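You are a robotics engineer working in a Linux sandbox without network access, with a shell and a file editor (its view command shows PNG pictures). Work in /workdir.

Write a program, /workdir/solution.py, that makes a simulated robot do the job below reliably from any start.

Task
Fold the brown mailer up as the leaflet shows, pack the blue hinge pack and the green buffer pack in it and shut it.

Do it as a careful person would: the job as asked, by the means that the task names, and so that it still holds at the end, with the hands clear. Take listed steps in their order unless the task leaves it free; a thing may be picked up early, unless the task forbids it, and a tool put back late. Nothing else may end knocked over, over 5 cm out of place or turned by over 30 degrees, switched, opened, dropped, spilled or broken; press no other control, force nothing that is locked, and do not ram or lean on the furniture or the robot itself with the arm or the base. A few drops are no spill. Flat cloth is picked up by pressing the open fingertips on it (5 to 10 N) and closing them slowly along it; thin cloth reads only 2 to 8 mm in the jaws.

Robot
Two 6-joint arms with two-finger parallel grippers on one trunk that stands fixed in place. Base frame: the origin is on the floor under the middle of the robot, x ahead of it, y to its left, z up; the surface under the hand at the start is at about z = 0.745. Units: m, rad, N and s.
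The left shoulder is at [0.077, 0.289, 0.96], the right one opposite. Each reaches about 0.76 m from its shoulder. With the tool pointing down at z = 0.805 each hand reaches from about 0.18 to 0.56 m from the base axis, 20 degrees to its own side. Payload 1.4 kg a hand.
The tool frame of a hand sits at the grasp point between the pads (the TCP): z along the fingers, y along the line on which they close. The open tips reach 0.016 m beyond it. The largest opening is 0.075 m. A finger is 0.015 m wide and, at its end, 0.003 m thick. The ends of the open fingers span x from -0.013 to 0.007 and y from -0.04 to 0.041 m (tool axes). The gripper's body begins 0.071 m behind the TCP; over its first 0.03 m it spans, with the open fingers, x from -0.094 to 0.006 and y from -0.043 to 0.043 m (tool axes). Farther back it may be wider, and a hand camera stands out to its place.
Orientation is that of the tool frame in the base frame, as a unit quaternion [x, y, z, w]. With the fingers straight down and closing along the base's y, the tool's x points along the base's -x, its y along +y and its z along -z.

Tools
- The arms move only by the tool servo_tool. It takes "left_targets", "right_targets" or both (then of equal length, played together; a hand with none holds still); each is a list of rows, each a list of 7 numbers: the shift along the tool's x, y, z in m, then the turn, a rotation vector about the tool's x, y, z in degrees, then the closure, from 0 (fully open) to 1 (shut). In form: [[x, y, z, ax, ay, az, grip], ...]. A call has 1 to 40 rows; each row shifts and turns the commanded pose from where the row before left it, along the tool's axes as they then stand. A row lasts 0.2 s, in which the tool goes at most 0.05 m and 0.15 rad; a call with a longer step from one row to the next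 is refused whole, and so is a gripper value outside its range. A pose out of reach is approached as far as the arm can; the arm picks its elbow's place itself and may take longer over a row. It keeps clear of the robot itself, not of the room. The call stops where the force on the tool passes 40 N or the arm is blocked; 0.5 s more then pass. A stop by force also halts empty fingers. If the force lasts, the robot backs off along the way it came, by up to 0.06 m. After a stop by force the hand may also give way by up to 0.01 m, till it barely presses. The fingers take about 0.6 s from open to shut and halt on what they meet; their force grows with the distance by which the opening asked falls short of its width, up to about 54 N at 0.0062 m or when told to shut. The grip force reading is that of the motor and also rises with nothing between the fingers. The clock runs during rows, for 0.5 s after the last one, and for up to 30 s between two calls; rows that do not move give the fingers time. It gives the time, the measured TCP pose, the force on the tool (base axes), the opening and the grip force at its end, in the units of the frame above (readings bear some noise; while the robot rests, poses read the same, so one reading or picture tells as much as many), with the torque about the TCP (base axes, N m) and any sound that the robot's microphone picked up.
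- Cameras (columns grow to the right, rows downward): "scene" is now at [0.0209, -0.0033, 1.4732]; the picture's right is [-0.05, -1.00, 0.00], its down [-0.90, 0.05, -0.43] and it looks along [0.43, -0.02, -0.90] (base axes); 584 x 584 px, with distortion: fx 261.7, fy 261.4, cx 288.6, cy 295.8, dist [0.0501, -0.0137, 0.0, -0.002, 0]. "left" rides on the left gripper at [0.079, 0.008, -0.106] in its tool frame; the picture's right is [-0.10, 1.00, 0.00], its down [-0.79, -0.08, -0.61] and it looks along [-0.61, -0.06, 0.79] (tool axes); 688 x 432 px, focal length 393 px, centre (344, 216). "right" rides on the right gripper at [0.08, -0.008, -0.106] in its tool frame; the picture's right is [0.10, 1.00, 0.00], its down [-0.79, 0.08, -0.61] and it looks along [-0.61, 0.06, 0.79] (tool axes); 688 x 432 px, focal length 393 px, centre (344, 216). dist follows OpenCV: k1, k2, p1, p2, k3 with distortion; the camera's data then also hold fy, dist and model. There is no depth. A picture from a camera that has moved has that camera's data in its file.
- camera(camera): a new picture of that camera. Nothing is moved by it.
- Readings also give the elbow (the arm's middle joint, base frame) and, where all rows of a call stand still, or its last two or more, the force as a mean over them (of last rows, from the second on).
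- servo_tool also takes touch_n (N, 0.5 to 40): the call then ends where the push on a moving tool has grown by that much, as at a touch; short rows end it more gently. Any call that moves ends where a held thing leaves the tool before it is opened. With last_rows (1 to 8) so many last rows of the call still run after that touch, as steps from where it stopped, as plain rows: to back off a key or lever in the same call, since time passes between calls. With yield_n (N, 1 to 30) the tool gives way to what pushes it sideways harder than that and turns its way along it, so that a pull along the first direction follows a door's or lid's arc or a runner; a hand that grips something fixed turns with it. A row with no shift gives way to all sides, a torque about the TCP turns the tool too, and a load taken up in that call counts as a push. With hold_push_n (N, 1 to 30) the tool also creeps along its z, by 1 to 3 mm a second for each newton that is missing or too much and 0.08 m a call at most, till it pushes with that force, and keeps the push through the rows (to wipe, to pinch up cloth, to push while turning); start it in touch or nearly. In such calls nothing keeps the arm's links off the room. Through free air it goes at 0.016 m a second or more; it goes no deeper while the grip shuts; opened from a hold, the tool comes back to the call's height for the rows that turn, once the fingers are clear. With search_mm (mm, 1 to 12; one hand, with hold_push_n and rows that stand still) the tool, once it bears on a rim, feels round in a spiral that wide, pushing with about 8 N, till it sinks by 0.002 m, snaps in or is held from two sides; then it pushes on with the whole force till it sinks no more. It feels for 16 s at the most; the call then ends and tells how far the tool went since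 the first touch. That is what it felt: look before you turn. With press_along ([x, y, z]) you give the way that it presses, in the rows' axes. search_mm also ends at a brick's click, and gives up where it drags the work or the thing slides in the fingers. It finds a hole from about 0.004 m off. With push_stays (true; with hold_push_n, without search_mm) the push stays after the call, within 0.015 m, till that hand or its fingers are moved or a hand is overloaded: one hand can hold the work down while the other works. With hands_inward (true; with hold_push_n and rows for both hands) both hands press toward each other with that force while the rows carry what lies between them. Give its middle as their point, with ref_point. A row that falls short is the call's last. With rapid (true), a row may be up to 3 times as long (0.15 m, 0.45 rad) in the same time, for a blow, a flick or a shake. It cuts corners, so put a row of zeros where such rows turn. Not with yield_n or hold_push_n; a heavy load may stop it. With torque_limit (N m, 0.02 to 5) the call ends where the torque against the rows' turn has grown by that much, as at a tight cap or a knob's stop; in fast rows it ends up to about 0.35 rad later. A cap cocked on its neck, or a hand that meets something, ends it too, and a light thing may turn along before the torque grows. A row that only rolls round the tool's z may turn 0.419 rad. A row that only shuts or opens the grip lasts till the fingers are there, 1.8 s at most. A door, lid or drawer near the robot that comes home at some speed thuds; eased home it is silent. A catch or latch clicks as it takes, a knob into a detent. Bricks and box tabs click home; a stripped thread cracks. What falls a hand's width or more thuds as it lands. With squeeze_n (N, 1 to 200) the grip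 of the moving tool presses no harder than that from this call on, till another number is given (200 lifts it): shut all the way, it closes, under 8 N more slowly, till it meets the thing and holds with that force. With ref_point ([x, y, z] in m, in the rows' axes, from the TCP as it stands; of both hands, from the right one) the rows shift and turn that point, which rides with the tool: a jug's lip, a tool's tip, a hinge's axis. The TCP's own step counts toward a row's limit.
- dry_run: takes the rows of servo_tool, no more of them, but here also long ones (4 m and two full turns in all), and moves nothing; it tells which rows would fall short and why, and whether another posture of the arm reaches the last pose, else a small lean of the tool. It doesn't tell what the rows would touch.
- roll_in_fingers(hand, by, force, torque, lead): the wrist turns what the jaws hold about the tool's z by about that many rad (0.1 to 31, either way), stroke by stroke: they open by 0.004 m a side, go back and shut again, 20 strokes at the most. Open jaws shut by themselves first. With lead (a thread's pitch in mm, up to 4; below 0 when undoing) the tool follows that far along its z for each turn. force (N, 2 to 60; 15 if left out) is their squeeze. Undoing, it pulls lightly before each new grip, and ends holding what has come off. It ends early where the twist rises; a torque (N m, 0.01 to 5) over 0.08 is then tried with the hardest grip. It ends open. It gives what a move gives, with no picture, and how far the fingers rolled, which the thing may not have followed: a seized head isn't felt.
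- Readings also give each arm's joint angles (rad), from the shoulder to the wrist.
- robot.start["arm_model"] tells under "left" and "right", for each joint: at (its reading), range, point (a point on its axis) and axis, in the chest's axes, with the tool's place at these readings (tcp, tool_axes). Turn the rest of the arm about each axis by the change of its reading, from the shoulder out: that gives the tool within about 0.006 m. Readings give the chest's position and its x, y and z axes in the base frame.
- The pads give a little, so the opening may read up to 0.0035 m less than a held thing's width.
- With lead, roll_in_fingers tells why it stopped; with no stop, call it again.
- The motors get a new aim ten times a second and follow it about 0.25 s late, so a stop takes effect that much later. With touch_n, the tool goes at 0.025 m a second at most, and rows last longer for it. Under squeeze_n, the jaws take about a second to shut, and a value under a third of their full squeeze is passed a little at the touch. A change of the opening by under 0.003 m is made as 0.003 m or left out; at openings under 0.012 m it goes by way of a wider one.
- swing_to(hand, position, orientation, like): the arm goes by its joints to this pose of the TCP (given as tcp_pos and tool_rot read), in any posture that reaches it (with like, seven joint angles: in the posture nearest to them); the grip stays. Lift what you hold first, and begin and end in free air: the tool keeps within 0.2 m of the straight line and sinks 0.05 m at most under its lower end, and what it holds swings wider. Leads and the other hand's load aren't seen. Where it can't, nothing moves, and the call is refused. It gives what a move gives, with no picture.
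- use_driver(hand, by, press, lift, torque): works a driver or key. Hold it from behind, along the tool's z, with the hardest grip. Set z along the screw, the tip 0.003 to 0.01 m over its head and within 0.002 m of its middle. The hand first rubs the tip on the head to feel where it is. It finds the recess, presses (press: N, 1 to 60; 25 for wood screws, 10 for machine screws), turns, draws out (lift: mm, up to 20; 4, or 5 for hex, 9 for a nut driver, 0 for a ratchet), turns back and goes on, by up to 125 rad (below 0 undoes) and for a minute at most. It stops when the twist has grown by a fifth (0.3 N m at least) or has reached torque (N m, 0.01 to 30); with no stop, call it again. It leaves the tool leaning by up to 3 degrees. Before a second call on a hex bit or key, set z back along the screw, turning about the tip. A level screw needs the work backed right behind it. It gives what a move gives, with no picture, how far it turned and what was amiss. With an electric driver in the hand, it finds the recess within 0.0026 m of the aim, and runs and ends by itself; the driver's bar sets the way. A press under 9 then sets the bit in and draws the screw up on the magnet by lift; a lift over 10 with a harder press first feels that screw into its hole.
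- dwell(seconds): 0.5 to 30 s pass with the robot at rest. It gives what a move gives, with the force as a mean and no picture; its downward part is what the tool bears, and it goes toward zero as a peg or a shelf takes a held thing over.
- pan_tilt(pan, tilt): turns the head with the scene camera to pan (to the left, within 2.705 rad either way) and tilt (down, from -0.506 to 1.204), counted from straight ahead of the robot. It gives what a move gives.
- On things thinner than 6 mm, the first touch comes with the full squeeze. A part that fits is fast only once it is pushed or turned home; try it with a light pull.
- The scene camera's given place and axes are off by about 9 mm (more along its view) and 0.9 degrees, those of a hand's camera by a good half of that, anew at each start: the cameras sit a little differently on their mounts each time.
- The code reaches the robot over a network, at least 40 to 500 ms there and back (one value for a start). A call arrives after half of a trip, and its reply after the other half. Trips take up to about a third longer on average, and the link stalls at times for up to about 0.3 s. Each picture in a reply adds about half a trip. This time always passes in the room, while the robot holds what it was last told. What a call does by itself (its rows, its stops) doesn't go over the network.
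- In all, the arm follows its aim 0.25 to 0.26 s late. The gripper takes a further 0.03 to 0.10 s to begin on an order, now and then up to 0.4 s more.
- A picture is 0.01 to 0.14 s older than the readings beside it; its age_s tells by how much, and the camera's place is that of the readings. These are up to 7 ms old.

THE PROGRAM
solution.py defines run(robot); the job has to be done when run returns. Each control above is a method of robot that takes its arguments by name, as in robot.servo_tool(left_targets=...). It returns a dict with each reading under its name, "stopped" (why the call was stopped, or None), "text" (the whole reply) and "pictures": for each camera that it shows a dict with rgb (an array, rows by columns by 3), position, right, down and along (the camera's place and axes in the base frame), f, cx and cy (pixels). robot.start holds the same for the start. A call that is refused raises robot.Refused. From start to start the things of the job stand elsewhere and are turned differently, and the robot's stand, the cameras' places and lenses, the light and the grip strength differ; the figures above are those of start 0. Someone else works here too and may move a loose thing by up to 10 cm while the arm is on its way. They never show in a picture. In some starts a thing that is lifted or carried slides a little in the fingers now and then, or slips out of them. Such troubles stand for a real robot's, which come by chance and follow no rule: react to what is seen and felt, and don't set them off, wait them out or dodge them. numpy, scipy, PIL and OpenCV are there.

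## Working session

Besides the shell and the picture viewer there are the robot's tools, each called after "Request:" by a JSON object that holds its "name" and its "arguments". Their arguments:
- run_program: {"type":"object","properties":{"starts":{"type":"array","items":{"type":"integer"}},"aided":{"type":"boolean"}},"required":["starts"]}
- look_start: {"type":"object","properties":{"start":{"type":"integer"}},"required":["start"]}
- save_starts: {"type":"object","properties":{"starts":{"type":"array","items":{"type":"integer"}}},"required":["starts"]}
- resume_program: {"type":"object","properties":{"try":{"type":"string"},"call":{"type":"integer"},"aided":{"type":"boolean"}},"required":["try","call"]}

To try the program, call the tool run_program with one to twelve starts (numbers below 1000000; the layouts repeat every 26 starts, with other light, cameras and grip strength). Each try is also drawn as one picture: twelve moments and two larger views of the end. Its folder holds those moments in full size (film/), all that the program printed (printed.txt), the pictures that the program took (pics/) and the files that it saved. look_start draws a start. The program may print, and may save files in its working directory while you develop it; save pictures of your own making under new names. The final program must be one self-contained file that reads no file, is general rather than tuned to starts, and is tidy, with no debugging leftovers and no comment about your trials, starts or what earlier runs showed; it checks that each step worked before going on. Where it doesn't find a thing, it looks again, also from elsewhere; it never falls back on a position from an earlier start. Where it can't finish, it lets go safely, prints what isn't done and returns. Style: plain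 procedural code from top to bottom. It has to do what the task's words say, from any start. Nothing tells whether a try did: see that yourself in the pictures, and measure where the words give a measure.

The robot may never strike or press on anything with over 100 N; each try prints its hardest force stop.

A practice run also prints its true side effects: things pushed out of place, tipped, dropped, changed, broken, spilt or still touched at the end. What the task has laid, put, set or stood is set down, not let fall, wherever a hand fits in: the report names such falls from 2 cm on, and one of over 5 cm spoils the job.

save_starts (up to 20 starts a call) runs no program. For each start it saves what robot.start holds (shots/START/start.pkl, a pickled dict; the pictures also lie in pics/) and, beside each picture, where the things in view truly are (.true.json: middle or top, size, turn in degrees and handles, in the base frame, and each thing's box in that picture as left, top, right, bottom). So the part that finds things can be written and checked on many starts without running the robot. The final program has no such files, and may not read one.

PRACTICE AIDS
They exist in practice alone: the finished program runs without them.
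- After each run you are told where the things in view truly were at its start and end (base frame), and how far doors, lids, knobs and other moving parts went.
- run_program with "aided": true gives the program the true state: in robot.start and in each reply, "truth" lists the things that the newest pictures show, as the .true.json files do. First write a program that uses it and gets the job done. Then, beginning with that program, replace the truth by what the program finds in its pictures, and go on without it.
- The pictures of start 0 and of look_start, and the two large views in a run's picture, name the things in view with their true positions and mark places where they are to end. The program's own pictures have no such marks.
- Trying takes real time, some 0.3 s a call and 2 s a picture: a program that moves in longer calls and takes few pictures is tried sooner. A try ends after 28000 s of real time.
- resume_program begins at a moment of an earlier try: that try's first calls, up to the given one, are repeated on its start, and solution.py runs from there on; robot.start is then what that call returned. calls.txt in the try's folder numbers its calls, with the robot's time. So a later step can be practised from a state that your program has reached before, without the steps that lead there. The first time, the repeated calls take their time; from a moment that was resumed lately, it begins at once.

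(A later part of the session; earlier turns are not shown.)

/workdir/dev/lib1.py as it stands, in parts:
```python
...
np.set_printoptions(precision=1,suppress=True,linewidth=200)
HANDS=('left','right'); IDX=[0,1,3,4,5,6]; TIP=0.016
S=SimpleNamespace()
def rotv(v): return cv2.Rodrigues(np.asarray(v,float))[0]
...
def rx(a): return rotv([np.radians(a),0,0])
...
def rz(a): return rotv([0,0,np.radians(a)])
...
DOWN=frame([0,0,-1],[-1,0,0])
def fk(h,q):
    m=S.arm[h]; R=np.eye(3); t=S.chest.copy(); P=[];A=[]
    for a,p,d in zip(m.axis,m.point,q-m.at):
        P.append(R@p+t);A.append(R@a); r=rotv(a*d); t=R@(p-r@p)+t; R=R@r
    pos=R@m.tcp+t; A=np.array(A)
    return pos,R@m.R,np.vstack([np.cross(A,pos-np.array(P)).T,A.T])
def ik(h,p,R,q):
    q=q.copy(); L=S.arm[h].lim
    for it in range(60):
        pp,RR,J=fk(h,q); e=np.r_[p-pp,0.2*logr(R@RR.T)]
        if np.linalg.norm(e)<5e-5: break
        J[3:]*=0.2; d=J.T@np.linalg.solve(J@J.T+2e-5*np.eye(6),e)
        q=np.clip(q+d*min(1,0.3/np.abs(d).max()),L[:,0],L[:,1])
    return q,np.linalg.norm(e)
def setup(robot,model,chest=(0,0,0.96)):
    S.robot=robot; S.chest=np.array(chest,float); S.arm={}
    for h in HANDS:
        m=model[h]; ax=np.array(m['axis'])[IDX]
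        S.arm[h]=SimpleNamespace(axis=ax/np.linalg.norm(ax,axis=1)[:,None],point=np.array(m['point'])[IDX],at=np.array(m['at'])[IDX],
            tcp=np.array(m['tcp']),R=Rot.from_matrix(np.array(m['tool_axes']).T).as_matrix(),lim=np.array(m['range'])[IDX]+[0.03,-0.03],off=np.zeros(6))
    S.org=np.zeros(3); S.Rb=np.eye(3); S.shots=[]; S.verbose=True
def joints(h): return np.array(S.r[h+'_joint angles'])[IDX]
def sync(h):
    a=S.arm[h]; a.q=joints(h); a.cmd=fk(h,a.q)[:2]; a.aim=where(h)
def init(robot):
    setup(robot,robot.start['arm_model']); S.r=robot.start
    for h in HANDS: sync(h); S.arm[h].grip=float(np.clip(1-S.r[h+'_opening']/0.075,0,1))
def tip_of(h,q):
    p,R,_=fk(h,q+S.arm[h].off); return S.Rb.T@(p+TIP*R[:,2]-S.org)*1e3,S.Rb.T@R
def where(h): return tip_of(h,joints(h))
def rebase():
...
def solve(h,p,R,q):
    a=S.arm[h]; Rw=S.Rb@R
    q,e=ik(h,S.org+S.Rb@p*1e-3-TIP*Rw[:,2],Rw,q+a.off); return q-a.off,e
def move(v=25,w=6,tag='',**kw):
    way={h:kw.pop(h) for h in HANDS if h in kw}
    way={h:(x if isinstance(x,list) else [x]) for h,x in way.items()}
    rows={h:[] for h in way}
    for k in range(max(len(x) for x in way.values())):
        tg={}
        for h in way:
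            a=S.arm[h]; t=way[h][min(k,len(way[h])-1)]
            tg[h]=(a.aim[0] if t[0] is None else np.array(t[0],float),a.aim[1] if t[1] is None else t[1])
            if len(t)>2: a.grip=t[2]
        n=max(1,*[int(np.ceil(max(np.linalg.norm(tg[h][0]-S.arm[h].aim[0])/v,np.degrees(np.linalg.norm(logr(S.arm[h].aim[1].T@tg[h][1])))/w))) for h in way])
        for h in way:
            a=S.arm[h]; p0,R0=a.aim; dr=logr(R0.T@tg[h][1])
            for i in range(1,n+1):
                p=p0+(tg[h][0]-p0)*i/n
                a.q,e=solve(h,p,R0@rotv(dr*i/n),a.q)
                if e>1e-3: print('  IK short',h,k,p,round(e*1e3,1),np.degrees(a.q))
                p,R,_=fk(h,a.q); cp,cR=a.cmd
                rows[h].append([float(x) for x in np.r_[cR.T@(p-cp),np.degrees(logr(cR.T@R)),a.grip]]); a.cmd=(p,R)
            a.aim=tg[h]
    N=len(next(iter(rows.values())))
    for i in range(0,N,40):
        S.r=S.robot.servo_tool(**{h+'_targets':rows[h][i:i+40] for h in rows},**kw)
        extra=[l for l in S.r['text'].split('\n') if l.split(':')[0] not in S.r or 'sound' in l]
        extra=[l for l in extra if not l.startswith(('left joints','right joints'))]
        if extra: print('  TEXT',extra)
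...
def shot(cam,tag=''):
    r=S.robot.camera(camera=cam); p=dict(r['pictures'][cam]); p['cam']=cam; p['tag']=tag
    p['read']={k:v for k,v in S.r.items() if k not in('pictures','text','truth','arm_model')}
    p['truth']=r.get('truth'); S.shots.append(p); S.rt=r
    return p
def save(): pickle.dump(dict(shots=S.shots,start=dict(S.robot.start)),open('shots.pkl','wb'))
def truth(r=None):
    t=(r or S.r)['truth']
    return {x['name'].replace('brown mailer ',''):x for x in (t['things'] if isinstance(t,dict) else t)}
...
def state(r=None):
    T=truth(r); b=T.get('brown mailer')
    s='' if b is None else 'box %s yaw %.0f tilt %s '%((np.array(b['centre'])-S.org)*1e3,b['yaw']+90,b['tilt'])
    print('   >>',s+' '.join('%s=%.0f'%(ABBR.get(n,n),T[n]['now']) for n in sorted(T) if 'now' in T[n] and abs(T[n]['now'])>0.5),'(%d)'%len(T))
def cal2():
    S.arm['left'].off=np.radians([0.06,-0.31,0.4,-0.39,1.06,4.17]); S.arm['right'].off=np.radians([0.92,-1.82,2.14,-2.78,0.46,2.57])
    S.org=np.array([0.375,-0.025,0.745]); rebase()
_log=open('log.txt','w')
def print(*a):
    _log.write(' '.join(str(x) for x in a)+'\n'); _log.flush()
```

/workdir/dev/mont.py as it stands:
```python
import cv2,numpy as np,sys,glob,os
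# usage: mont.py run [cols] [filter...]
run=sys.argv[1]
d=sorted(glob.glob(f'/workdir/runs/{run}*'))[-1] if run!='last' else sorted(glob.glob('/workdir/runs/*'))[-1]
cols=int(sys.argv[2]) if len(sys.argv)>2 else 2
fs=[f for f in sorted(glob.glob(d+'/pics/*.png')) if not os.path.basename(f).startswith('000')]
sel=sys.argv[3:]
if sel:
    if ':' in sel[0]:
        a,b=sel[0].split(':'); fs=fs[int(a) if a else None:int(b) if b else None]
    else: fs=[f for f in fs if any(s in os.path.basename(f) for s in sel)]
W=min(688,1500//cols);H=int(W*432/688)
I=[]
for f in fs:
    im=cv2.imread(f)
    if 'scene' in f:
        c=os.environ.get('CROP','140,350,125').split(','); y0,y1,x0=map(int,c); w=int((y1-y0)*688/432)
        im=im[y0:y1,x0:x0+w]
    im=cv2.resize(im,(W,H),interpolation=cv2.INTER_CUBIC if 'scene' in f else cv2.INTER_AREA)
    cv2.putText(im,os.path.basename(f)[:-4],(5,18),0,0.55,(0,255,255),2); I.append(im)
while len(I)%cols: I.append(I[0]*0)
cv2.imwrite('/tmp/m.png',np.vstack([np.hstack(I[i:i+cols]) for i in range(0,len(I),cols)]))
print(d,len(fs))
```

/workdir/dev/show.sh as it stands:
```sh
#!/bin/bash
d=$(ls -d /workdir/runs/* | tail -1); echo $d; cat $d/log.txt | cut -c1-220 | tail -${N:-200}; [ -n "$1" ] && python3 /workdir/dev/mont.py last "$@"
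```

```bash
cd /workdir; python3 - <<'E'
s=open('dev/lib1.py').read()
s=s.replace("off=np.zeros(6))","off=np.zeros(6),slope=np.zeros(6),way=np.zeros(6))")
s=s.replace("HANDS=('left','right');","QMID=np.array([0.7,0.9,1.5,0.8,1.5,0.3]); LAG=np.radians([0.36,0.75,0.48,0.35,0.37,0.33]); SAG=np.radians([0,0.1,0.03,0,0,0]); PLAY=np.radians([0.15,0,0,0,0,0])\nHANDS=('left','right');")
s=s.replace("a.q=joints(h); a.cmd=fk(h,a.q)[:2]; a.aim=where(h)","a.q=joints(h); a.cmd=fk(h,a.q)[:2]; a.way*=0; a.aim=where(h)")
s=s.replace("p,R,_=fk(h,q+S.arm[h].off);","a=S.arm[h]; p,R,_=fk(h,q+a.off+a.slope*(q-QMID));")
s=s.replace("def where(h): return tip_of(h,joints(h))","def where(h): return tip_of(h,joints(h)-PLAY*S.arm[h].way)")
s=s.replace("q,e=ik(h,S.org+S.Rb@p*1e-3-TIP*Rw[:,2],Rw,q+a.off); return q-a.off,e","o=a.off+a.slope*(q-QMID); q,e=ik(h,S.org+S.Rb@p*1e-3-TIP*Rw[:,2],Rw,q+o); return q-a.off-a.slope*(q-o-QMID),e")
s=s.replace("a.q,e=solve(h,p,R0@rotv(dr*i/n),a.q)","q0=a.q; a.q,e=solve(h,p,R0@rotv(dr*i/n),a.q); a.way=np.clip(a.way+(a.q-q0)/np.radians(0.15),-1,1)")
s=s.replace("p,R,_=fk(h,a.q); cp,cR=a.cmd","p,R,_=fk(h,a.q+LAG*a.way-SAG); cp,cR=a.cmd")
a=s.index("    S.arm['left'].off=");b=s.index("    S.org=np.array([0.375")
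s=s[:a]+"""    S.arm['left'].off=np.radians([-0.1, -0.32, 0.73, -0.54, 0.84, 3.7]); S.arm['left'].slope=np.radians([-0.16, -0.53, -0.61, -0.84, -0.1, -0.03])
    S.arm['right'].off=np.radians([0.8, -2.13, 2.9, -3.06, 0.67, 1.95]); S.arm['right'].slope=np.radians([0.76, -0.48, -1.38, -1.31, -0.11, -0.1])
"""+s[b:]
s=s.replace("def move(v=25,w=6,","def move(v=22,w=5,")
open('dev/lib1.py','w').write(s)
E
cat > dev/e4.py <<'E'
def run(robot):
    init(robot); cal2()
    move(left=([-100,250,150],DOWN,0),right=([0,-250,150],DOWN,1))
    shot('scene')
    RR=rx(25)@rz(0)@DOWN
    move(right=[([-40,-20,60],RR),([-40,-20,15],RR)])
    move(right=([-40,-20,-10],RR),v=5)
    RL=rx(-22)@DOWN
    f=RL[:,1]*37.5*(1 if RL[2,1]>0 else -1)
    P=lambda y,z:np.array([-95,y,z])+f
    print(f)
    move(left=[(P(173,80),RL),(P(173,15),RL)])
    move(left=(P(173,-1),RL),v=5)
    move(left=(P(153,-1),RL),v=2); state()
    for a in (5,10,20,30,45,60,75,90):
        r=48; move(left=(P(105+r*np.cos(np.radians(a)),r*np.sin(np.radians(a))),RL),v=4); state()
        if a in (20,45,90): shot('left')
    move(left=(P(140,60),RL),v=10); state()
    shot('left'); shot('scene'); state(S.rt)
    save()
E
cat dev/lib1.py dev/e4.py > solution.py
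```

```text
(no output)
```

Request:
{"name": "run_program", "arguments": {"starts": [2], "aided": true}}

```text
start 2: the program ran to its end; ended at 26 s after 21 calls; force stops 0; side effects: spares mailer is still touched; picture: runs/012_start2/film.png
truly, at the start (base frame, m): brown mailer middle [0.375, -0.025, 0.746], turned -90.0 degrees; blue hinge pack middle [0.44, 0.312, 0.755], turned 83.0 degrees; brown mailer inside top [0.379, -0.025, 0.748], turned -90.0 degrees; green buffer pack middle [0.389, -0.379, 0.754], turned -79.0 degrees; brown mailer left front ear middle [0.276, 0.11, 0.746], turned to -0.0 degrees (shut 90.0, open 0.0); brown mailer right front ear middle [0.276, -0.16, 0.746], turned to -0.0 degrees (shut 90.0, open 0.0); brown mailer front wall middle [0.275, -0.025, 0.746], turned to 0.0 degrees (shut 90.0, open 0.0); brown mailer left outer wall middle [0.375, 0.117, 0.746], turned to 0.0 degrees (shut 90.0, open 0.0); brown mailer right outer wall middle [0.375, -0.167, 0.746], turned to 0.0 degrees (shut 90.0, open 0.0); brown mailer right wall top middle [0.375, -0.205, 0.746], turned to 0.0 degrees (shut 90.0, open 0.0); brown mailer left wall top middle [0.375, 0.155, 0.746], turned to 0.0 degrees (shut 90.0, open 0.0); brown mailer right inner wall middle [0.375, -0.242, 0.746], turned to 0.0 degrees (shut 90.0, open 0.0); brown mailer left inner wall middle [0.375, 0.192, 0.746], turned to 0.0 degrees (shut 90.0, open 0.0); brown mailer right back ear middle [0.474, -0.16, 0.746], turned to 0.0 degrees (shut 90.0, open 0.0); brown mailer left back ear middle [0.474, 0.11, 0.746], turned to 0.0 degrees (shut 90.0, open 0.0); brown mailer back wall middle [0.476, -0.025, 0.746], turned to -0.0 degrees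 (shut 90.0, open 0.0)
truly, at the end (base frame, m): brown mailer middle [0.376, -0.022, 0.746], turned -90.0 degrees; blue hinge pack middle [0.44, 0.312, 0.755], turned 83.0 degrees; brown mailer inside top [0.38, -0.022, 0.748], turned -90.0 degrees; green buffer pack middle [0.389, -0.379, 0.754], turned -79.0 degrees; brown mailer front wall middle [0.275, -0.022, 0.747], turned to 0.0 degrees (shut 90.0, open 0.0); brown mailer left front ear middle [0.276, 0.113, 0.747], turned to 0.4 degrees (shut 90.0, open 0.0); brown mailer right outer wall middle [0.375, -0.165, 0.747], turned to 0.0 degrees (shut 90.0, open 0.0); brown mailer right front ear middle [0.276, -0.157, 0.747], turned to 0.0 degrees (shut 90.0, open 0.0); brown mailer left outer wall middle [0.376, 0.12, 0.747], turned to 0.0 degrees (shut 90.0, open 0.0); brown mailer back wall middle [0.476, -0.022, 0.747], turned to 0.0 degrees (shut 90.0, open 0.0); brown mailer left wall top middle [0.376, 0.158, 0.747], turned to -0.0 degrees (shut 90.0, open 0.0); brown mailer right wall top middle [0.375, -0.202, 0.747], turned to -0.0 degrees (shut 90.0, open 0.0); brown mailer left inner wall middle [0.376, 0.194, 0.747], turned to -0.0 degrees (shut 90.0, open 0.0); brown mailer right inner wall middle [0.375, -0.239, 0.747], turned to -0.0 degrees (shut 90.0, open 0.0); brown mailer left back ear middle [0.475, 0.113, 0.747], turned to 0.0 degrees (shut 90.0, open 0.0); brown mailer lid middle [0.575, -0.022, 0.747], turned to -0.0 degrees (shut 90.0, open 0.0)
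truly, parts that move: brown mailer left front ear turns from 90 (shut) to 0 (open) degrees: -0 at the start, -0 to 4.4 on the way, 0.4 at the end; brown mailer right front ear turns from 90 (shut) to 0 (open) degrees: -0 at the start, -0 to -0 on the way, 0 at the end; brown mailer front wall turns from 90 (shut) to 0 (open) degrees: 0 at the start, 0 to 0 on the way, 0 at the end; brown mailer left outer wall turns from 90 (shut) to 0 (open) degrees: 0 at the start, 0 to 0 on the way, 0 at the end; brown mailer right outer wall turns from 90 (shut) to 0 (open) degrees: 0 at the start, 0 to 0 on the way, 0 at the end; brown mailer right wall top turns from 90 (shut) to 0 (open) degrees: 0 at the start, 0 to 0 on the way, -0 at the end; brown mailer left wall top turns from 90 (shut) to 0 (open) degrees: 0 at the start, 0 to 0 on the way, -0 at the end; brown mailer right inner wall turns from 90 (shut) to 0 (open) degrees: 0 at the start, 0 to 0 on the way, -0 at the end
```

```bash
cd /workdir; dev/show.sh 3 1:
```

```text
/workdir/runs/012_start2
 t=2 l at [-99.5 250.1 151.1] err [0.5 0.1 1.1] [ 0.3 -0.4  0.1] F [1.1, -0.1, -0.2] op 75.1
 t=2 r at [  -0.1 -251.1  149.3] err [-0.1 -1.1 -0.7] [ 0.   0.  -0.2] F [-1.2, -0.3, 0.4] op 0.0
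 t=6 r at [-42.3 -19.3  14.6] err [-2.3  0.7 -0.4] [-0.1  0.3 -0.1] F [0.2, -1.3, 1.1] op 0.0
 t=8 r at [-41.5 -17.3   6.6] err [-1.5  2.7 16.6] [ 1.6  0.9 -0.3] F [-1.6, -3.4, 9.7] op 0.0
[ -0.  -34.8  14. ]
 t=10 l at [-95.4 138.2  28.7] err [-0.4  0.  -0.3] [0.3 0.1 0.1] F [-0.6, 0.0, 1.2] op 75.1
 t=11 l at [-96.9 138.5  14.4] err [-1.9  0.3  1.4] [0.3 0.4 0.2] F [-0.6, 2.0, 4.7] op 74.7
 t=14 l at [-96.3 136.8  11.5] err [-1.3 18.6 -1.5] [4.2 0.5 1. ] F [-0.5, 6.4, 8.0] op 75.1
   >> box [0. 2. 1.] yaw 0 tilt 0  (16)
 t=15 l at [-95.4 132.   14.4] err [-0.4 14.  -3.9] [3.8 0.  0.5] F [1.7, 3.4, -1.1] op 75.1
   >> box [1. 2. 1.] yaw 0 tilt 0 lfe=1 (16)
 t=16 l at [-95.4 132.   18.3] err [-0.4 14.5 -4.1] [ 3.7 -0.1  0.5] F [-0.2, 2.8, -0.7] op 75.1
   >> box [1. 2. 1.] yaw 0 tilt 0 lfe=4 (16)
 t=17 l at [-92.4 118.1  30.7] err [2.6 2.7 0.3] [ 1.2 -0.7  0. ] F [1.0, 1.2, -0.8] op 75.1
   >> box [1. 2. 1.] yaw 0 tilt 0  (16)
 t=19 l at [-91.4 113.1  38.1] err [3.6 1.3 0. ] [ 0.7 -0.8  0.3] F [0.5, 1.0, -0.9] op 75.1
   >> box [1. 2. 1.] yaw 0 tilt 0  (16)
 t=20 l at [-92.2 105.3  49.1] err [2.8 1.2 1.1] [ 0.4 -0.7  0.4] F [1.5, -0.2, -1.1] op 75.1
   >> box [1. 2. 1.] yaw 0 tilt 0  (16)
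 t=22 l at [-92.6  93.7  57.7] err [ 2.4 -0.5  2.1] [ 0.1 -0.6  0.2] F [-0.2, 0.4, -0.7] op 75.1
   >> box [1. 2. 1.] yaw 0 tilt 0  (16)
 t=23 l at [-94.8  81.4  61.4] err [ 0.2 -1.2  1. ] [0.  0.  0.1] F [-1.0, 0.9, 0.2] op 75.1
   >> box [1. 3. 1.] yaw 0 tilt 0  (16)
 t=24 l at [-95.6  70.1  61.1] err [-0.6 -0.2 -0.9] [0.1 0.1 0.1] F [-1.9, 0.5, 0.3] op 75.1
   >> box [1. 3. 1.] yaw 0 tilt 0  (16)
 t=26 l at [-94.2 104.9  75. ] err [ 0.8 -0.4  0.9] [ 0.  -0.5  0. ] F [1.5, -1.2, -0.6] op 75.1
   >> box [1. 3. 1.] yaw 0 tilt 0  (16)
   >> box [1. 3. 1.] yaw 0 tilt 0  (16)
/workdir/runs/012_start2 5
```

View /tmp/m.png

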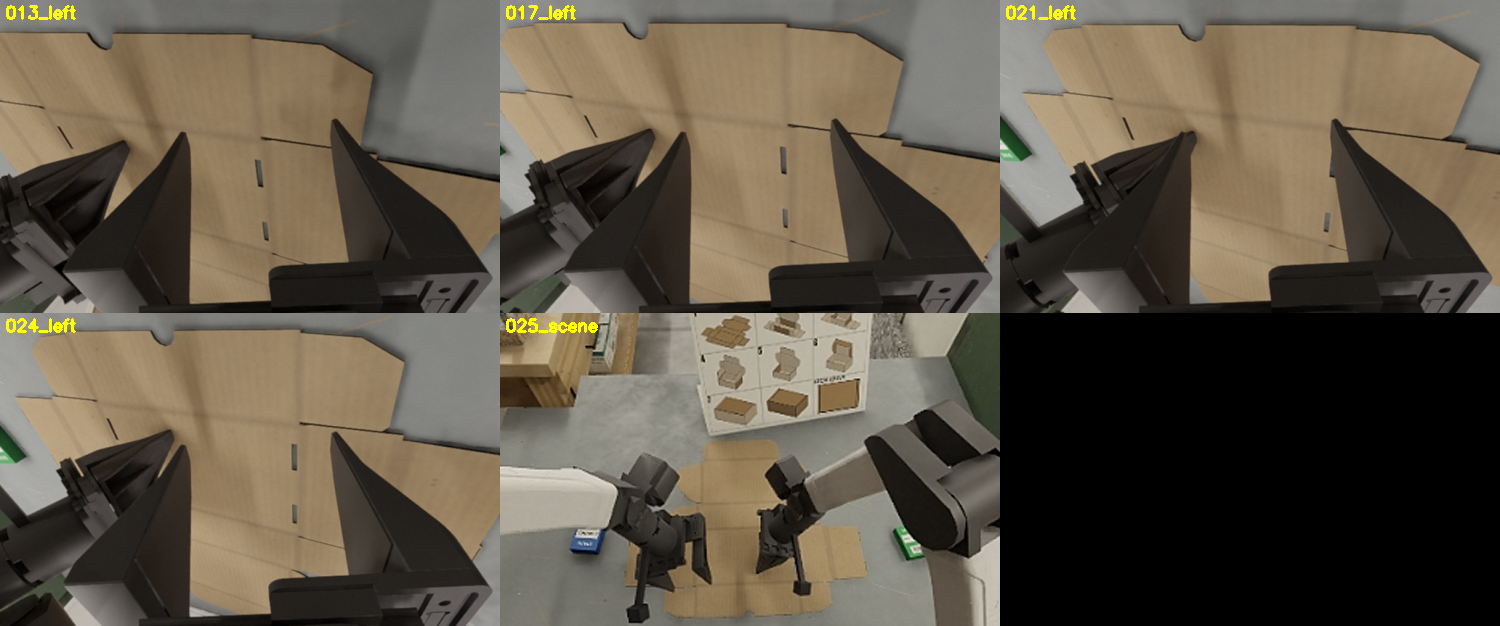

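```bash
cd /workdir; cat > dev/e4.py <<'E'
def run(robot):
    init(robot); cal2()
    move(left=([-100,250,150],DOWN,0),right=([0,-250,150],DOWN,1))
    shot('scene')
    RR=rx(25)@rz(0)@DOWN
    move(right=[([-40,-30,60],RR),([-40,-30,15],RR)])
    move(right=([-40,-30,-16],RR),v=5)
    S.verbose=False
    for name,RL,grip,over,dt in (('o22',rx(-22)@DOWN,0,14,8),('o22',rx(-22)@DOWN,0,28,8),('o45',rx(-45)@DOWN,0,28,8),('o8',rx(-8)@DOWN,0,28,8),('c0',DOWN,1,28,8),('c30',rx(-30)@DOWN,1,28,8),('c55',rx(-55)@DOWN,1,28,8),('s20',rx(-20)@rz(-90)@DOWN,1,28,8),('s40',rx(-40)@rz(-90)@DOWN,1,28,8)):
        f=RL[:,1]*37.5*(1 if RL[2,1]>0 else -1)*(1-grip)
        e=(truth()['brown mailer']['centre'][1]-S.org[1])*1e3
        P=lambda y,z:np.array([-95,y+e,z])+f
        move(left=[(P(176,50),RL,grip),(P(176,10),RL)])
        z=10
        while True:
            z-=2; move(left=(P(176,z),RL),v=2)
            if where('left')[0][2]-S.arm['left'].aim[0][2]>1.2 and S.r['left_ft_force'][2]>2 or z<-8: break
        z0=where('left')[0][2]-f[2]
        move(left=[(P(176,z0+1),RL),(P(165-over,z0+0.5),RL)],v=3)
        print(name,over,'z0 %.1f'%z0,'pushed',where('left')[0]-f-[0,e,0],S.r['left_ft_force']); state()
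        r=60-over
        move(left=[(P(105+r*np.cos(np.radians(a)),z0+(r+over*0.7)*np.sin(np.radians(a))),RL) for a in np.arange(dt,41,dt)],v=20)
        print('    up',where('left')[0]-f-[0,e,0],S.r['left_ft_force']); state()
        move(left=(P(176,60),RL),v=10); state()
        if truth()['left front ear']['now']>2:
            move(left=[(P(150,70)-f,DOWN,1),(P(150,70)-f,DOWN,1),(P(130,60)-f,DOWN,1),(P(150,0)-f,DOWN,1),(P(150,60)-f,DOWN,1)]); state()
    save()
E
cat dev/lib1.py dev/e4.py > solution.py
```

```text
(no output)
```

Request:
{"name": "run_program", "arguments": {"starts": [2], "aided": true}}

```text
start 2: the program ran to its end; ended at 176 s after 101 calls; force stops 0; side effects: spares mailer is still touched; picture: runs/013_start2/film.png
truly, at the start (base frame, m): brown mailer middle [0.375, -0.025, 0.746], turned -90.0 degrees; blue hinge pack middle [0.44, 0.312, 0.755], turned 83.0 degrees; brown mailer inside top [0.379, -0.025, 0.748], turned -90.0 degrees; green buffer pack middle [0.389, -0.379, 0.754], turned -79.0 degrees; brown mailer left front ear middle [0.276, 0.11, 0.746], turned to -0.0 degrees (shut 90.0, open 0.0); brown mailer right front ear middle [0.276, -0.16, 0.746], turned to -0.0 degrees (shut 90.0, open 0.0); brown mailer front wall middle [0.275, -0.025, 0.746], turned to 0.0 degrees (shut 90.0, open 0.0); brown mailer left outer wall middle [0.375, 0.117, 0.746], turned to 0.0 degrees (shut 90.0, open 0.0); brown mailer right outer wall middle [0.375, -0.167, 0.746], turned to 0.0 degrees (shut 90.0, open 0.0); brown mailer right wall top middle [0.375, -0.205, 0.746], turned to 0.0 degrees (shut 90.0, open 0.0); brown mailer left wall top middle [0.375, 0.155, 0.746], turned to 0.0 degrees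 (shut 90.0, open 0.0); brown mailer right inner wall middle [0.375, -0.242, 0.746], turned to 0.0 degrees (shut 90.0, open 0.0); brown mailer left inner wall middle [0.375, 0.192, 0.746], turned to 0.0 degrees (shut 90.0, open 0.0); brown mailer right back ear middle [0.474, -0.16, 0.746], turned to 0.0 degrees (shut 90.0, open 0.0); brown mailer left back ear middle [0.474, 0.11, 0.746], turned to 0.0 degrees (shut 90.0, open 0.0); brown mailer back wall middle [0.476, -0.025, 0.746], turned to -0.0 degrees (shut 90.0, open 0.0)
truly, at the end (base frame, m): brown mailer middle [0.378, -0.02, 0.746], turned -89.0 degrees; blue hinge pack middle [0.44, 0.312, 0.755], turned 83.0 degrees; brown mailer inside top [0.382, -0.02, 0.748], turned -89.0 degrees; green buffer pack middle [0.389, -0.379, 0.754], turned -79.0 degrees; brown mailer left front ear middle [0.277, 0.113, 0.755], turned to 16.1 degrees (shut 90.0, open 0.0); brown mailer front wall middle [0.278, -0.021, 0.746], turned to 0.0 degrees (shut 90.0, open 0.0); brown mailer right outer wall middle [0.38, -0.162, 0.747], turned to 0.0 degrees (shut 90.0, open 0.0); brown mailer right front ear middle [0.281, -0.156, 0.747], turned to 0.0 degrees (shut 90.0, open 0.0); brown mailer left outer wall middle [0.376, 0.123, 0.747], turned to 0.0 degrees (shut 90.0, open 0.0); brown mailer left wall top middle [0.375, 0.16, 0.747], turned to -0.0 degrees (shut 90.0, open 0.0); brown mailer left inner wall middle [0.375, 0.197, 0.747], turned to -0.0 degrees (shut 90.0, open 0.0); brown mailer back wall middle [0.478, -0.018, 0.747], turned to 0.0 degrees (shut 90.0, open 0.0); brown mailer right wall top middle [0.381, -0.2, 0.747], turned to -0.0 degrees (shut 90.0, open 0.0); brown mailer right back ear middle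 [0.479, -0.153, 0.747], turned to 0.0 degrees (shut 90.0, open 0.0); brown mailer right inner wall middle [0.381, -0.236, 0.747], turned to -0.0 degrees (shut 90.0, open 0.0); brown mailer left back ear middle [0.475, 0.117, 0.747], turned to 0.0 degrees (shut 90.0, open 0.0)
truly, parts that move: brown mailer left front ear turns from 90 (shut) to 0 (open) degrees: -0 at the start, -0 to 52.4 on the way, 16.1 at the end; brown mailer right front ear turns from 90 (shut) to 0 (open) degrees: -0 at the start, -0 to -0 on the way, 0 at the end; brown mailer front wall turns from 90 (shut) to 0 (open) degrees: 0 at the start, 0 to 0.6 on the way, 0 at the end; brown mailer left outer wall turns from 90 (shut) to 0 (open) degrees: 0 at the start, 0 to 0 on the way, 0 at the end; brown mailer right outer wall turns from 90 (shut) to 0 (open) degrees: 0 at the start, 0 to 0 on the way, 0 at the end; brown mailer right wall top turns from 90 (shut) to 0 (open) degrees: 0 at the start, 0 to 0 on the way, -0 at the end; brown mailer left wall top turns from 90 (shut) to 0 (open) degrees: 0 at the start, 0 to 0 on the way, -0 at the end; brown mailer right inner wall turns from 90 (shut) to 0 (open) degrees: 0 at the start, 0 to 0 on the way, -0 at the end
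```

```bash
cd /workdir; dev/show.sh
```

```text
/workdir/runs/013_start2
 t=2 l at [-98.8 249.8 151. ] err [ 1.2 -0.2  1. ] [ 0.2 -0.6  0.1] F [0.9, 0.0, 0.0] op 75.1
 t=2 r at [   0.1 -250.9  149. ] err [ 0.1 -0.9 -1. ] [-0.1  0.2 -0.1] F [-1.7, -0.4, 0.2] op 0.0
 t=6 r at [-41.9 -29.6  14.2] err [-1.9  0.4 -0.8] [-0.2  0.2  0.2] F [-0.9, -0.7, 0.1] op 0.0
 t=8 r at [-41.3 -26.8   5.6] err [-1.3  3.2 21.6] [ 2.4  1.4 -0.3] F [-1.3, -6.5, 13.4] op 0.0
o22 14 z0 0.7 pushed [-93.2 165.   -1.3] [-0.1, 4.9, 3.4]
   >> box [1. 4. 1.] yaw 0 tilt 0  (16)
    up [-92.  154.7  32.8] [-1.3, 3.2, -0.8]
   >> box [1. 4. 1.] yaw 0 tilt 0 lfe=33 (16)
   >> box [1. 4. 1.] yaw 0 tilt 0 lfe=12 (16)
   >> box [1. 4. 1.] yaw 0 tilt 0 lfe=9 (16)
o22 28 z0 -0.1 pushed [-93.  161.   -2.6] [-0.2, 8.0, 5.0]
   >> box [1. 5. 1.] yaw 0 tilt 0 lfe=9 (16)
    up [-93.8 146.2  28.1] [0.6, 2.0, -0.3]
   >> box [1. 5. 1.] yaw 0 tilt 0 lfe=43 (16)
   >> box [1. 5. 1.] yaw 0 tilt 0 lfe=20 (16)
   >> box [1. 5. 1.] yaw 0 tilt 0 lfe=15 (16)
o45 28 z0 0.1 pushed [-93.6 142.4   0.6] [-1.6, 5.9, 6.2]
   >> box [1. 5. 1.] yaw 0 tilt 0 lfe=20 (16)
    up [-93.  132.   30.7] [0.8, 0.4, -2.7]
   >> box [1. 5. 1.] yaw 0 tilt 0 lfe=49 (16)
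   >> box [1. 5. 1.] yaw 0 tilt 0 lfe=22 (16)
   >> box [1. 6. 1.] yaw 0 tilt 0 lfe=15 (16)
o8 28 z0 -0.1 pushed [-92.9 162.   -2.2] [0.1, 6.4, 2.1]
   >> box [1. 6. 1.] yaw 0 tilt 0 lfe=15 (16)
    up [-92.1 140.8  32.5] [1.6, 1.5, -0.5]
   >> box [1. 6. 1.] yaw 0 tilt 0 lfe=52 (16)
   >> box [1. 6. 1.] yaw 0 tilt 0 lfe=23 (16)
   >> box [1. 6. 1.] yaw 0 tilt 0 lfe=15 (16)
c0 28 z0 -0.4 pushed [-94.6 169.4   0.2] [-0.3, 8.5, 2.4]
   >> box [1. 6. 1.] yaw 0 tilt 0 lfe=14 (16)
    up [-93.4 147.3  34.9] [1.3, 4.8, 2.1]
   >> box [1. 6. 1.] yaw 0 tilt 0 lfe=52 (16)
   >> box [1. 6. 1.] yaw 0 tilt 0 lfe=24 (16)
   >> box [1. 6. 1.] yaw 0 tilt 0 lfe=16 (16)
c30 28 z0 -0.3 pushed [-91.8 158.8  -0.4] [0.1, 17.4, 16.0]
   >> box [1. 6. 1.] yaw 1 tilt 0 lfe=16 (16)
    up [-91.2 138.2  30. ] [1.0, 1.6, -0.5]
   >> box [2. 5. 1.] yaw 1 tilt 0 lfe=51 (16)
   >> box [2. 5. 1.] yaw 1 tilt 0 lfe=23 (16)
   >> box [2. 6. 1.] yaw 1 tilt 0 lfe=15 (16)
c55 28 z0 0.2 pushed [-93.9 136.7   2.8] [0.5, 0.5, -1.2]
   >> box [2. 6. 1.] yaw 1 tilt 0 lfe=27 (16)
    up [-94.7 131.5  31.2] [1.1, 0.8, -2.1]
   >> box [2. 6. 1.] yaw 1 tilt 0 lfe=50 (16)
   >> box [2. 6. 1.] yaw 1 tilt 0 lfe=22 (16)
   >> box [2. 6. 1.] yaw 1 tilt 0 lfe=15 (16)
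s20 28 z0 2.0 pushed [-94.9 174.2   1.3] [-0.5, 10.0, 6.8]
   >> box [2. 6. 1.] yaw 1 tilt 0 lfe=10 (16)
    up [-93.2 154.8  35.5] [1.3, 4.4, 2.2]
   >> box [2. 6. 1.] yaw 1 tilt 0 lfe=47 (16)
   >> box [2. 6. 1.] yaw 1 tilt 0 lfe=22 (16)
   >> box [2. 6. 1.] yaw 1 tilt 0 lfe=16 (16)
s40 28 z0 3.2 pushed [-93.7 166.4   2.5] [-4.8, 19.0, 25.9]
   >> box [3. 5. 1.] yaw 1 tilt 0 F=1 lfe=12 (16)
    up [-92.3 154.6  29.1] [0.5, 8.0, 2.6]
   >> box [3. 5. 1.] yaw 1 tilt 0 lfe=39 (16)
   >> box [3. 5. 1.] yaw 1 tilt 0 lfe=22 (16)
   >> box [3. 5. 1.] yaw 1 tilt 0 lfe=16 (16)
```

```bash
cd /workdir; ls; ls dev runs; cat dev/lib1.py; cat dev/e4.py; cat dev/show.sh
```

```text
dev
pics
runs
shots
solution.py
start0
dev:
cal0.py
cal1.py
cal2.py
cal3.py
e1.py
e2.py
e3.py
e4.py
e5.py
fit0.py
kin.py
lib0.py
lib1.py
mont.py
rect.py
show.sh

runs:
003_start0
004_start0
005_start0
006_start2
007_start2
008_start2
009_start2
010_start2
011_start2
011_start7
012_start2
013_start2
import numpy as np, cv2, pickle
from types import SimpleNamespace
from scipy.spatial.transform import Rotation as Rot
np.set_printoptions(precision=1,suppress=True,linewidth=200)
QMID=np.array([0.7,0.9,1.5,0.8,1.5,0.3]); LAG=np.radians([0.36,0.75,0.48,0.35,0.37,0.33]); SAG=np.radians([0,0.1,0.03,0,0,0]); PLAY=np.radians([0.15,0,0,0,0,0])
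HANDS=('left','right'); IDX=[0,1,3,4,5,6]; TIP=0.016
S=SimpleNamespace()
def rotv(v): return cv2.Rodrigues(np.asarray(v,float))[0]
def logr(R): return Rot.from_matrix(R).as_rotvec()
def rx(a): return rotv([np.radians(a),0,0])
def ry(a): return rotv([0,np.radians(a),0])
def rz(a): return rotv([0,0,np.radians(a)])
def frame(z,x):
    z=np.array(z,float);z/=np.linalg.norm(z);x=np.array(x,float);x=x-z*(x@z);x/=np.linalg.norm(x)
    return np.column_stack([x,np.cross(z,x),z])
DOWN=frame([0,0,-1],[-1,0,0])
def fk(h,q):
    m=S.arm[h]; R=np.eye(3); t=S.chest.copy(); P=[];A=[]
    for a,p,d in zip(m.axis,m.point,q-m.at):
        P.append(R@p+t);A.append(R@a); r=rotv(a*d); t=R@(p-r@p)+t; R=R@r
    pos=R@m.tcp+t; A=np.array(A)
    return pos,R@m.R,np.vstack([np.cross(A,pos-np.array(P)).T,A.T])
def ik(h,p,R,q):
    q=q.copy(); L=S.arm[h].lim
    for it in range(60):
        pp,RR,J=fk(h,q); e=np.r_[p-pp,0.2*logr(R@RR.T)]
        if np.linalg.norm(e)<5e-5: break
        J[3:]*=0.2; d=J.T@np.linalg.solve(J@J.T+2e-5*np.eye(6),e)
        q=np.clip(q+d*min(1,0.3/np.abs(d).max()),L[:,0],L[:,1])
    return q,np.linalg.norm(e)
def setup(robot,model,chest=(0,0,0.96)):
    S.robot=robot; S.chest=np.array(chest,float); S.arm={}
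    for h in HANDS:
        m=model[h]; ax=np.array(m['axis'])[IDX]
        S.arm[h]=SimpleNamespace(axis=ax/np.linalg.norm(ax,axis=1)[:,None],point=np.array(m['point'])[IDX],at=np.array(m['at'])[IDX],
            tcp=np.array(m['tcp']),R=Rot.from_matrix(np.array(m['tool_axes']).T).as_matrix(),lim=np.array(m['range'])[IDX]+[0.03,-0.03],off=np.zeros(6),slope=np.zeros(6),way=np.zeros(6))
    S.org=np.zeros(3); S.Rb=np.eye(3); S.shots=[]; S.verbose=True
def joints(h): return np.array(S.r[h+'_joint angles'])[IDX]
def sync(h):
    a=S.arm[h]; a.q=joints(h); a.cmd=fk(h,a.q)[:2]; a.way*=0; a.aim=where(h)
def init(robot):
    setup(robot,robot.start['arm_model']); S.r=robot.start
    for h in HANDS: sync(h); S.arm[h].grip=float(np.clip(1-S.r[h+'_opening']/0.075,0,1))
def tip_of(h,q):
    a=S.arm[h]; p,R,_=fk(h,q+a.off+a.slope*(q-QMID)); return S.Rb.T@(p+TIP*R[:,2]-S.org)*1e3,S.Rb.T@R
def where(h): return tip_of(h,joints(h)-PLAY*S.arm[h].way)
def rebase():
    for h in HANDS: S.arm[h].aim=tip_of(h,S.arm[h].q)
def solve(h,p,R,q):
    a=S.arm[h]; Rw=S.Rb@R
    o=a.off+a.slope*(q-QMID); q,e=ik(h,S.org+S.Rb@p*1e-3-TIP*Rw[:,2],Rw,q+o); return q-a.off-a.slope*(q-o-QMID),e
def move(v=22,w=5,tag='',**kw):
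    way={h:kw.pop(h) for h in HANDS if h in kw}
    way={h:(x if isinstance(x,list) else [x]) for h,x in way.items()}
    rows={h:[] for h in way}
    for k in range(max(len(x) for x in way.values())):
        tg={}
        for h in way:
            a=S.arm[h]; t=way[h][min(k,len(way[h])-1)]
            tg[h]=(a.aim[0] if t[0] is None else np.array(t[0],float),a.aim[1] if t[1] is None else t[1])
            if len(t)>2: a.grip=t[2]
        n=max(1,*[int(np.ceil(max(np.linalg.norm(tg[h][0]-S.arm[h].aim[0])/v,np.degrees(np.linalg.norm(logr(S.arm[h].aim[1].T@tg[h][1])))/w))) for h in way])
        for h in way:
            a=S.arm[h]; p0,R0=a.aim; dr=logr(R0.T@tg[h][1])
            for i in range(1,n+1):
                p=p0+(tg[h][0]-p0)*i/n
                q0=a.q; a.q,e=solve(h,p,R0@rotv(dr*i/n),a.q); a.way=np.clip(a.way+(a.q-q0)/np.radians(0.15),-1,1)
                if e>1e-3: print('  IK short',h,k,p,round(e*1e3,1),np.degrees(a.q))
                p,R,_=fk(h,a.q+LAG*a.way-SAG); cp,cR=a.cmd
                rows[h].append([float(x) for x in np.r_[cR.T@(p-cp),np.degrees(logr(cR.T@R)),a.grip]]); a.cmd=(p,R)
            a.aim=tg[h]
    N=len(next(iter(rows.values())))
    for i in range(0,N,40):
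        S.r=S.robot.servo_tool(**{h+'_targets':rows[h][i:i+40] for h in rows},**kw)
        extra=[l for l in S.r['text'].split('\n') if l.split(':')[0] not in S.r or 'sound' in l]
        extra=[l for l in extra if not l.startswith(('left joints','right joints'))]
        if extra: print('  TEXT',extra)
        if S.r['stopped']:
            print('  STOP',S.r['stopped'])
            for h in way: sync(h)
            break
    if S.verbose:
        for h in way:
            p,R=where(h); a=S.arm[h]
            print('%s t=%.0f %s at'%(tag,S.r['time_s'],h[0]),p,'err',p-a.aim[0],np.degrees(logr(R@a.aim[1].T)),'F',S.r[h+'_ft_force'],'op %.1f'%(S.r[h+'_opening']*1e3))
    return S.r
def shot(cam,tag=''):
    r=S.robot.camera(camera=cam); p=dict(r['pictures'][cam]); p['cam']=cam; p['tag']=tag
    p['read']={k:v for k,v in S.r.items() if k not in('pictures','text','truth','arm_model')}
    p['truth']=r.get('truth'); S.shots.append(p); S.rt=r
    return p
def save(): pickle.dump(dict(shots=S.shots,start=dict(S.robot.start)),open('shots.pkl','wb'))
def truth(r=None):
    t=(r or S.r)['truth']
    return {x['name'].replace('brown mailer ',''):x for x in (t['things'] if isinstance(t,dict) else t)}
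ABBR={'front wall':'F','back wall':'B','lid':'Lid','left front ear':'lfe','right front ear':'rfe','left back ear':'lbe','right back ear':'rbe','left outer wall':'lO','left wall top':'lT','left inner wall':'lI','right outer wall':'rO','right wall top':'rT','right inner wall':'rI','left lid wing':'lW','right lid wing':'rW'}
def state(r=None):
    T=truth(r); b=T.get('brown mailer')
    s='' if b is None else 'box %s yaw %.0f tilt %s '%((np.array(b['centre'])-S.org)*1e3,b['yaw']+90,b['tilt'])
    print('   >>',s+' '.join('%s=%.0f'%(ABBR.get(n,n),T[n]['now']) for n in sorted(T) if 'now' in T[n] and abs(T[n]['now'])>0.5),'(%d)'%len(T))
def cal2():
    S.arm['left'].off=np.radians([-0.1, -0.32, 0.73, -0.54, 0.84, 3.7]); S.arm['left'].slope=np.radians([-0.16, -0.53, -0.61, -0.84, -0.1, -0.03])
    S.arm['right'].off=np.radians([0.8, -2.13, 2.9, -3.06, 0.67, 1.95]); S.arm['right'].slope=np.radians([0.76, -0.48, -1.38, -1.31, -0.11, -0.1])
    S.org=np.array([0.375,-0.025,0.745]); rebase()
_log=open('log.txt','w')
def print(*a):
    _log.write(' '.join(str(x) for x in a)+'\n'); _log.flush()
def run(robot):
    init(robot); cal2()
    move(left=([-100,250,150],DOWN,0),right=([0,-250,150],DOWN,1))
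    shot('scene')
    RR=rx(25)@rz(0)@DOWN
    move(right=[([-40,-30,60],RR),([-40,-30,15],RR)])
    move(right=([-40,-30,-16],RR),v=5)
    S.verbose=False
    for name,RL,grip,over,dt in (('o22',rx(-22)@DOWN,0,14,8),('o22',rx(-22)@DOWN,0,28,8),('o45',rx(-45)@DOWN,0,28,8),('o8',rx(-8)@DOWN,0,28,8),('c0',DOWN,1,28,8),('c30',rx(-30)@DOWN,1,28,8),('c55',rx(-55)@DOWN,1,28,8),('s20',rx(-20)@rz(-90)@DOWN,1,28,8),('s40',rx(-40)@rz(-90)@DOWN,1,28,8)):
        f=RL[:,1]*37.5*(1 if RL[2,1]>0 else -1)*(1-grip)
        e=(truth()['brown mailer']['centre'][1]-S.org[1])*1e3
        P=lambda y,z:np.array([-95,y+e,z])+f
        move(left=[(P(176,50),RL,grip),(P(176,10),RL)])
        z=10
        while True:
            z-=2; move(left=(P(176,z),RL),v=2)
            if where('left')[0][2]-S.arm['left'].aim[0][2]>1.2 and S.r['left_ft_force'][2]>2 or z<-8: break
        z0=where('left')[0][2]-f[2]
        move(left=[(P(176,z0+1),RL),(P(165-over,z0+0.5),RL)],v=3)
        print(name,over,'z0 %.1f'%z0,'pushed',where('left')[0]-f-[0,e,0],S.r['left_ft_force']); state()
        r=60-over
        move(left=[(P(105+r*np.cos(np.radians(a)),z0+(r+over*0.7)*np.sin(np.radians(a))),RL) for a in np.arange(dt,41,dt)],v=20)
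        print('    up',where('left')[0]-f-[0,e,0],S.r['left_ft_force']); state()
        move(left=(P(176,60),RL),v=10); state()
        if truth()['left front ear']['now']>2:
            move(left=[(P(150,70)-f,DOWN,1),(P(150,70)-f,DOWN,1),(P(130,60)-f,DOWN,1),(P(150,0)-f,DOWN,1),(P(150,60)-f,DOWN,1)]); state()
    save()
#!/bin/bash
d=$(ls -d /workdir/runs/* | tail -1); echo $d; cat $d/log.txt | cut -c1-220 | tail -${N:-200}; [ -n "$1" ] && python3 /workdir/dev/mont.py last "$@"
```

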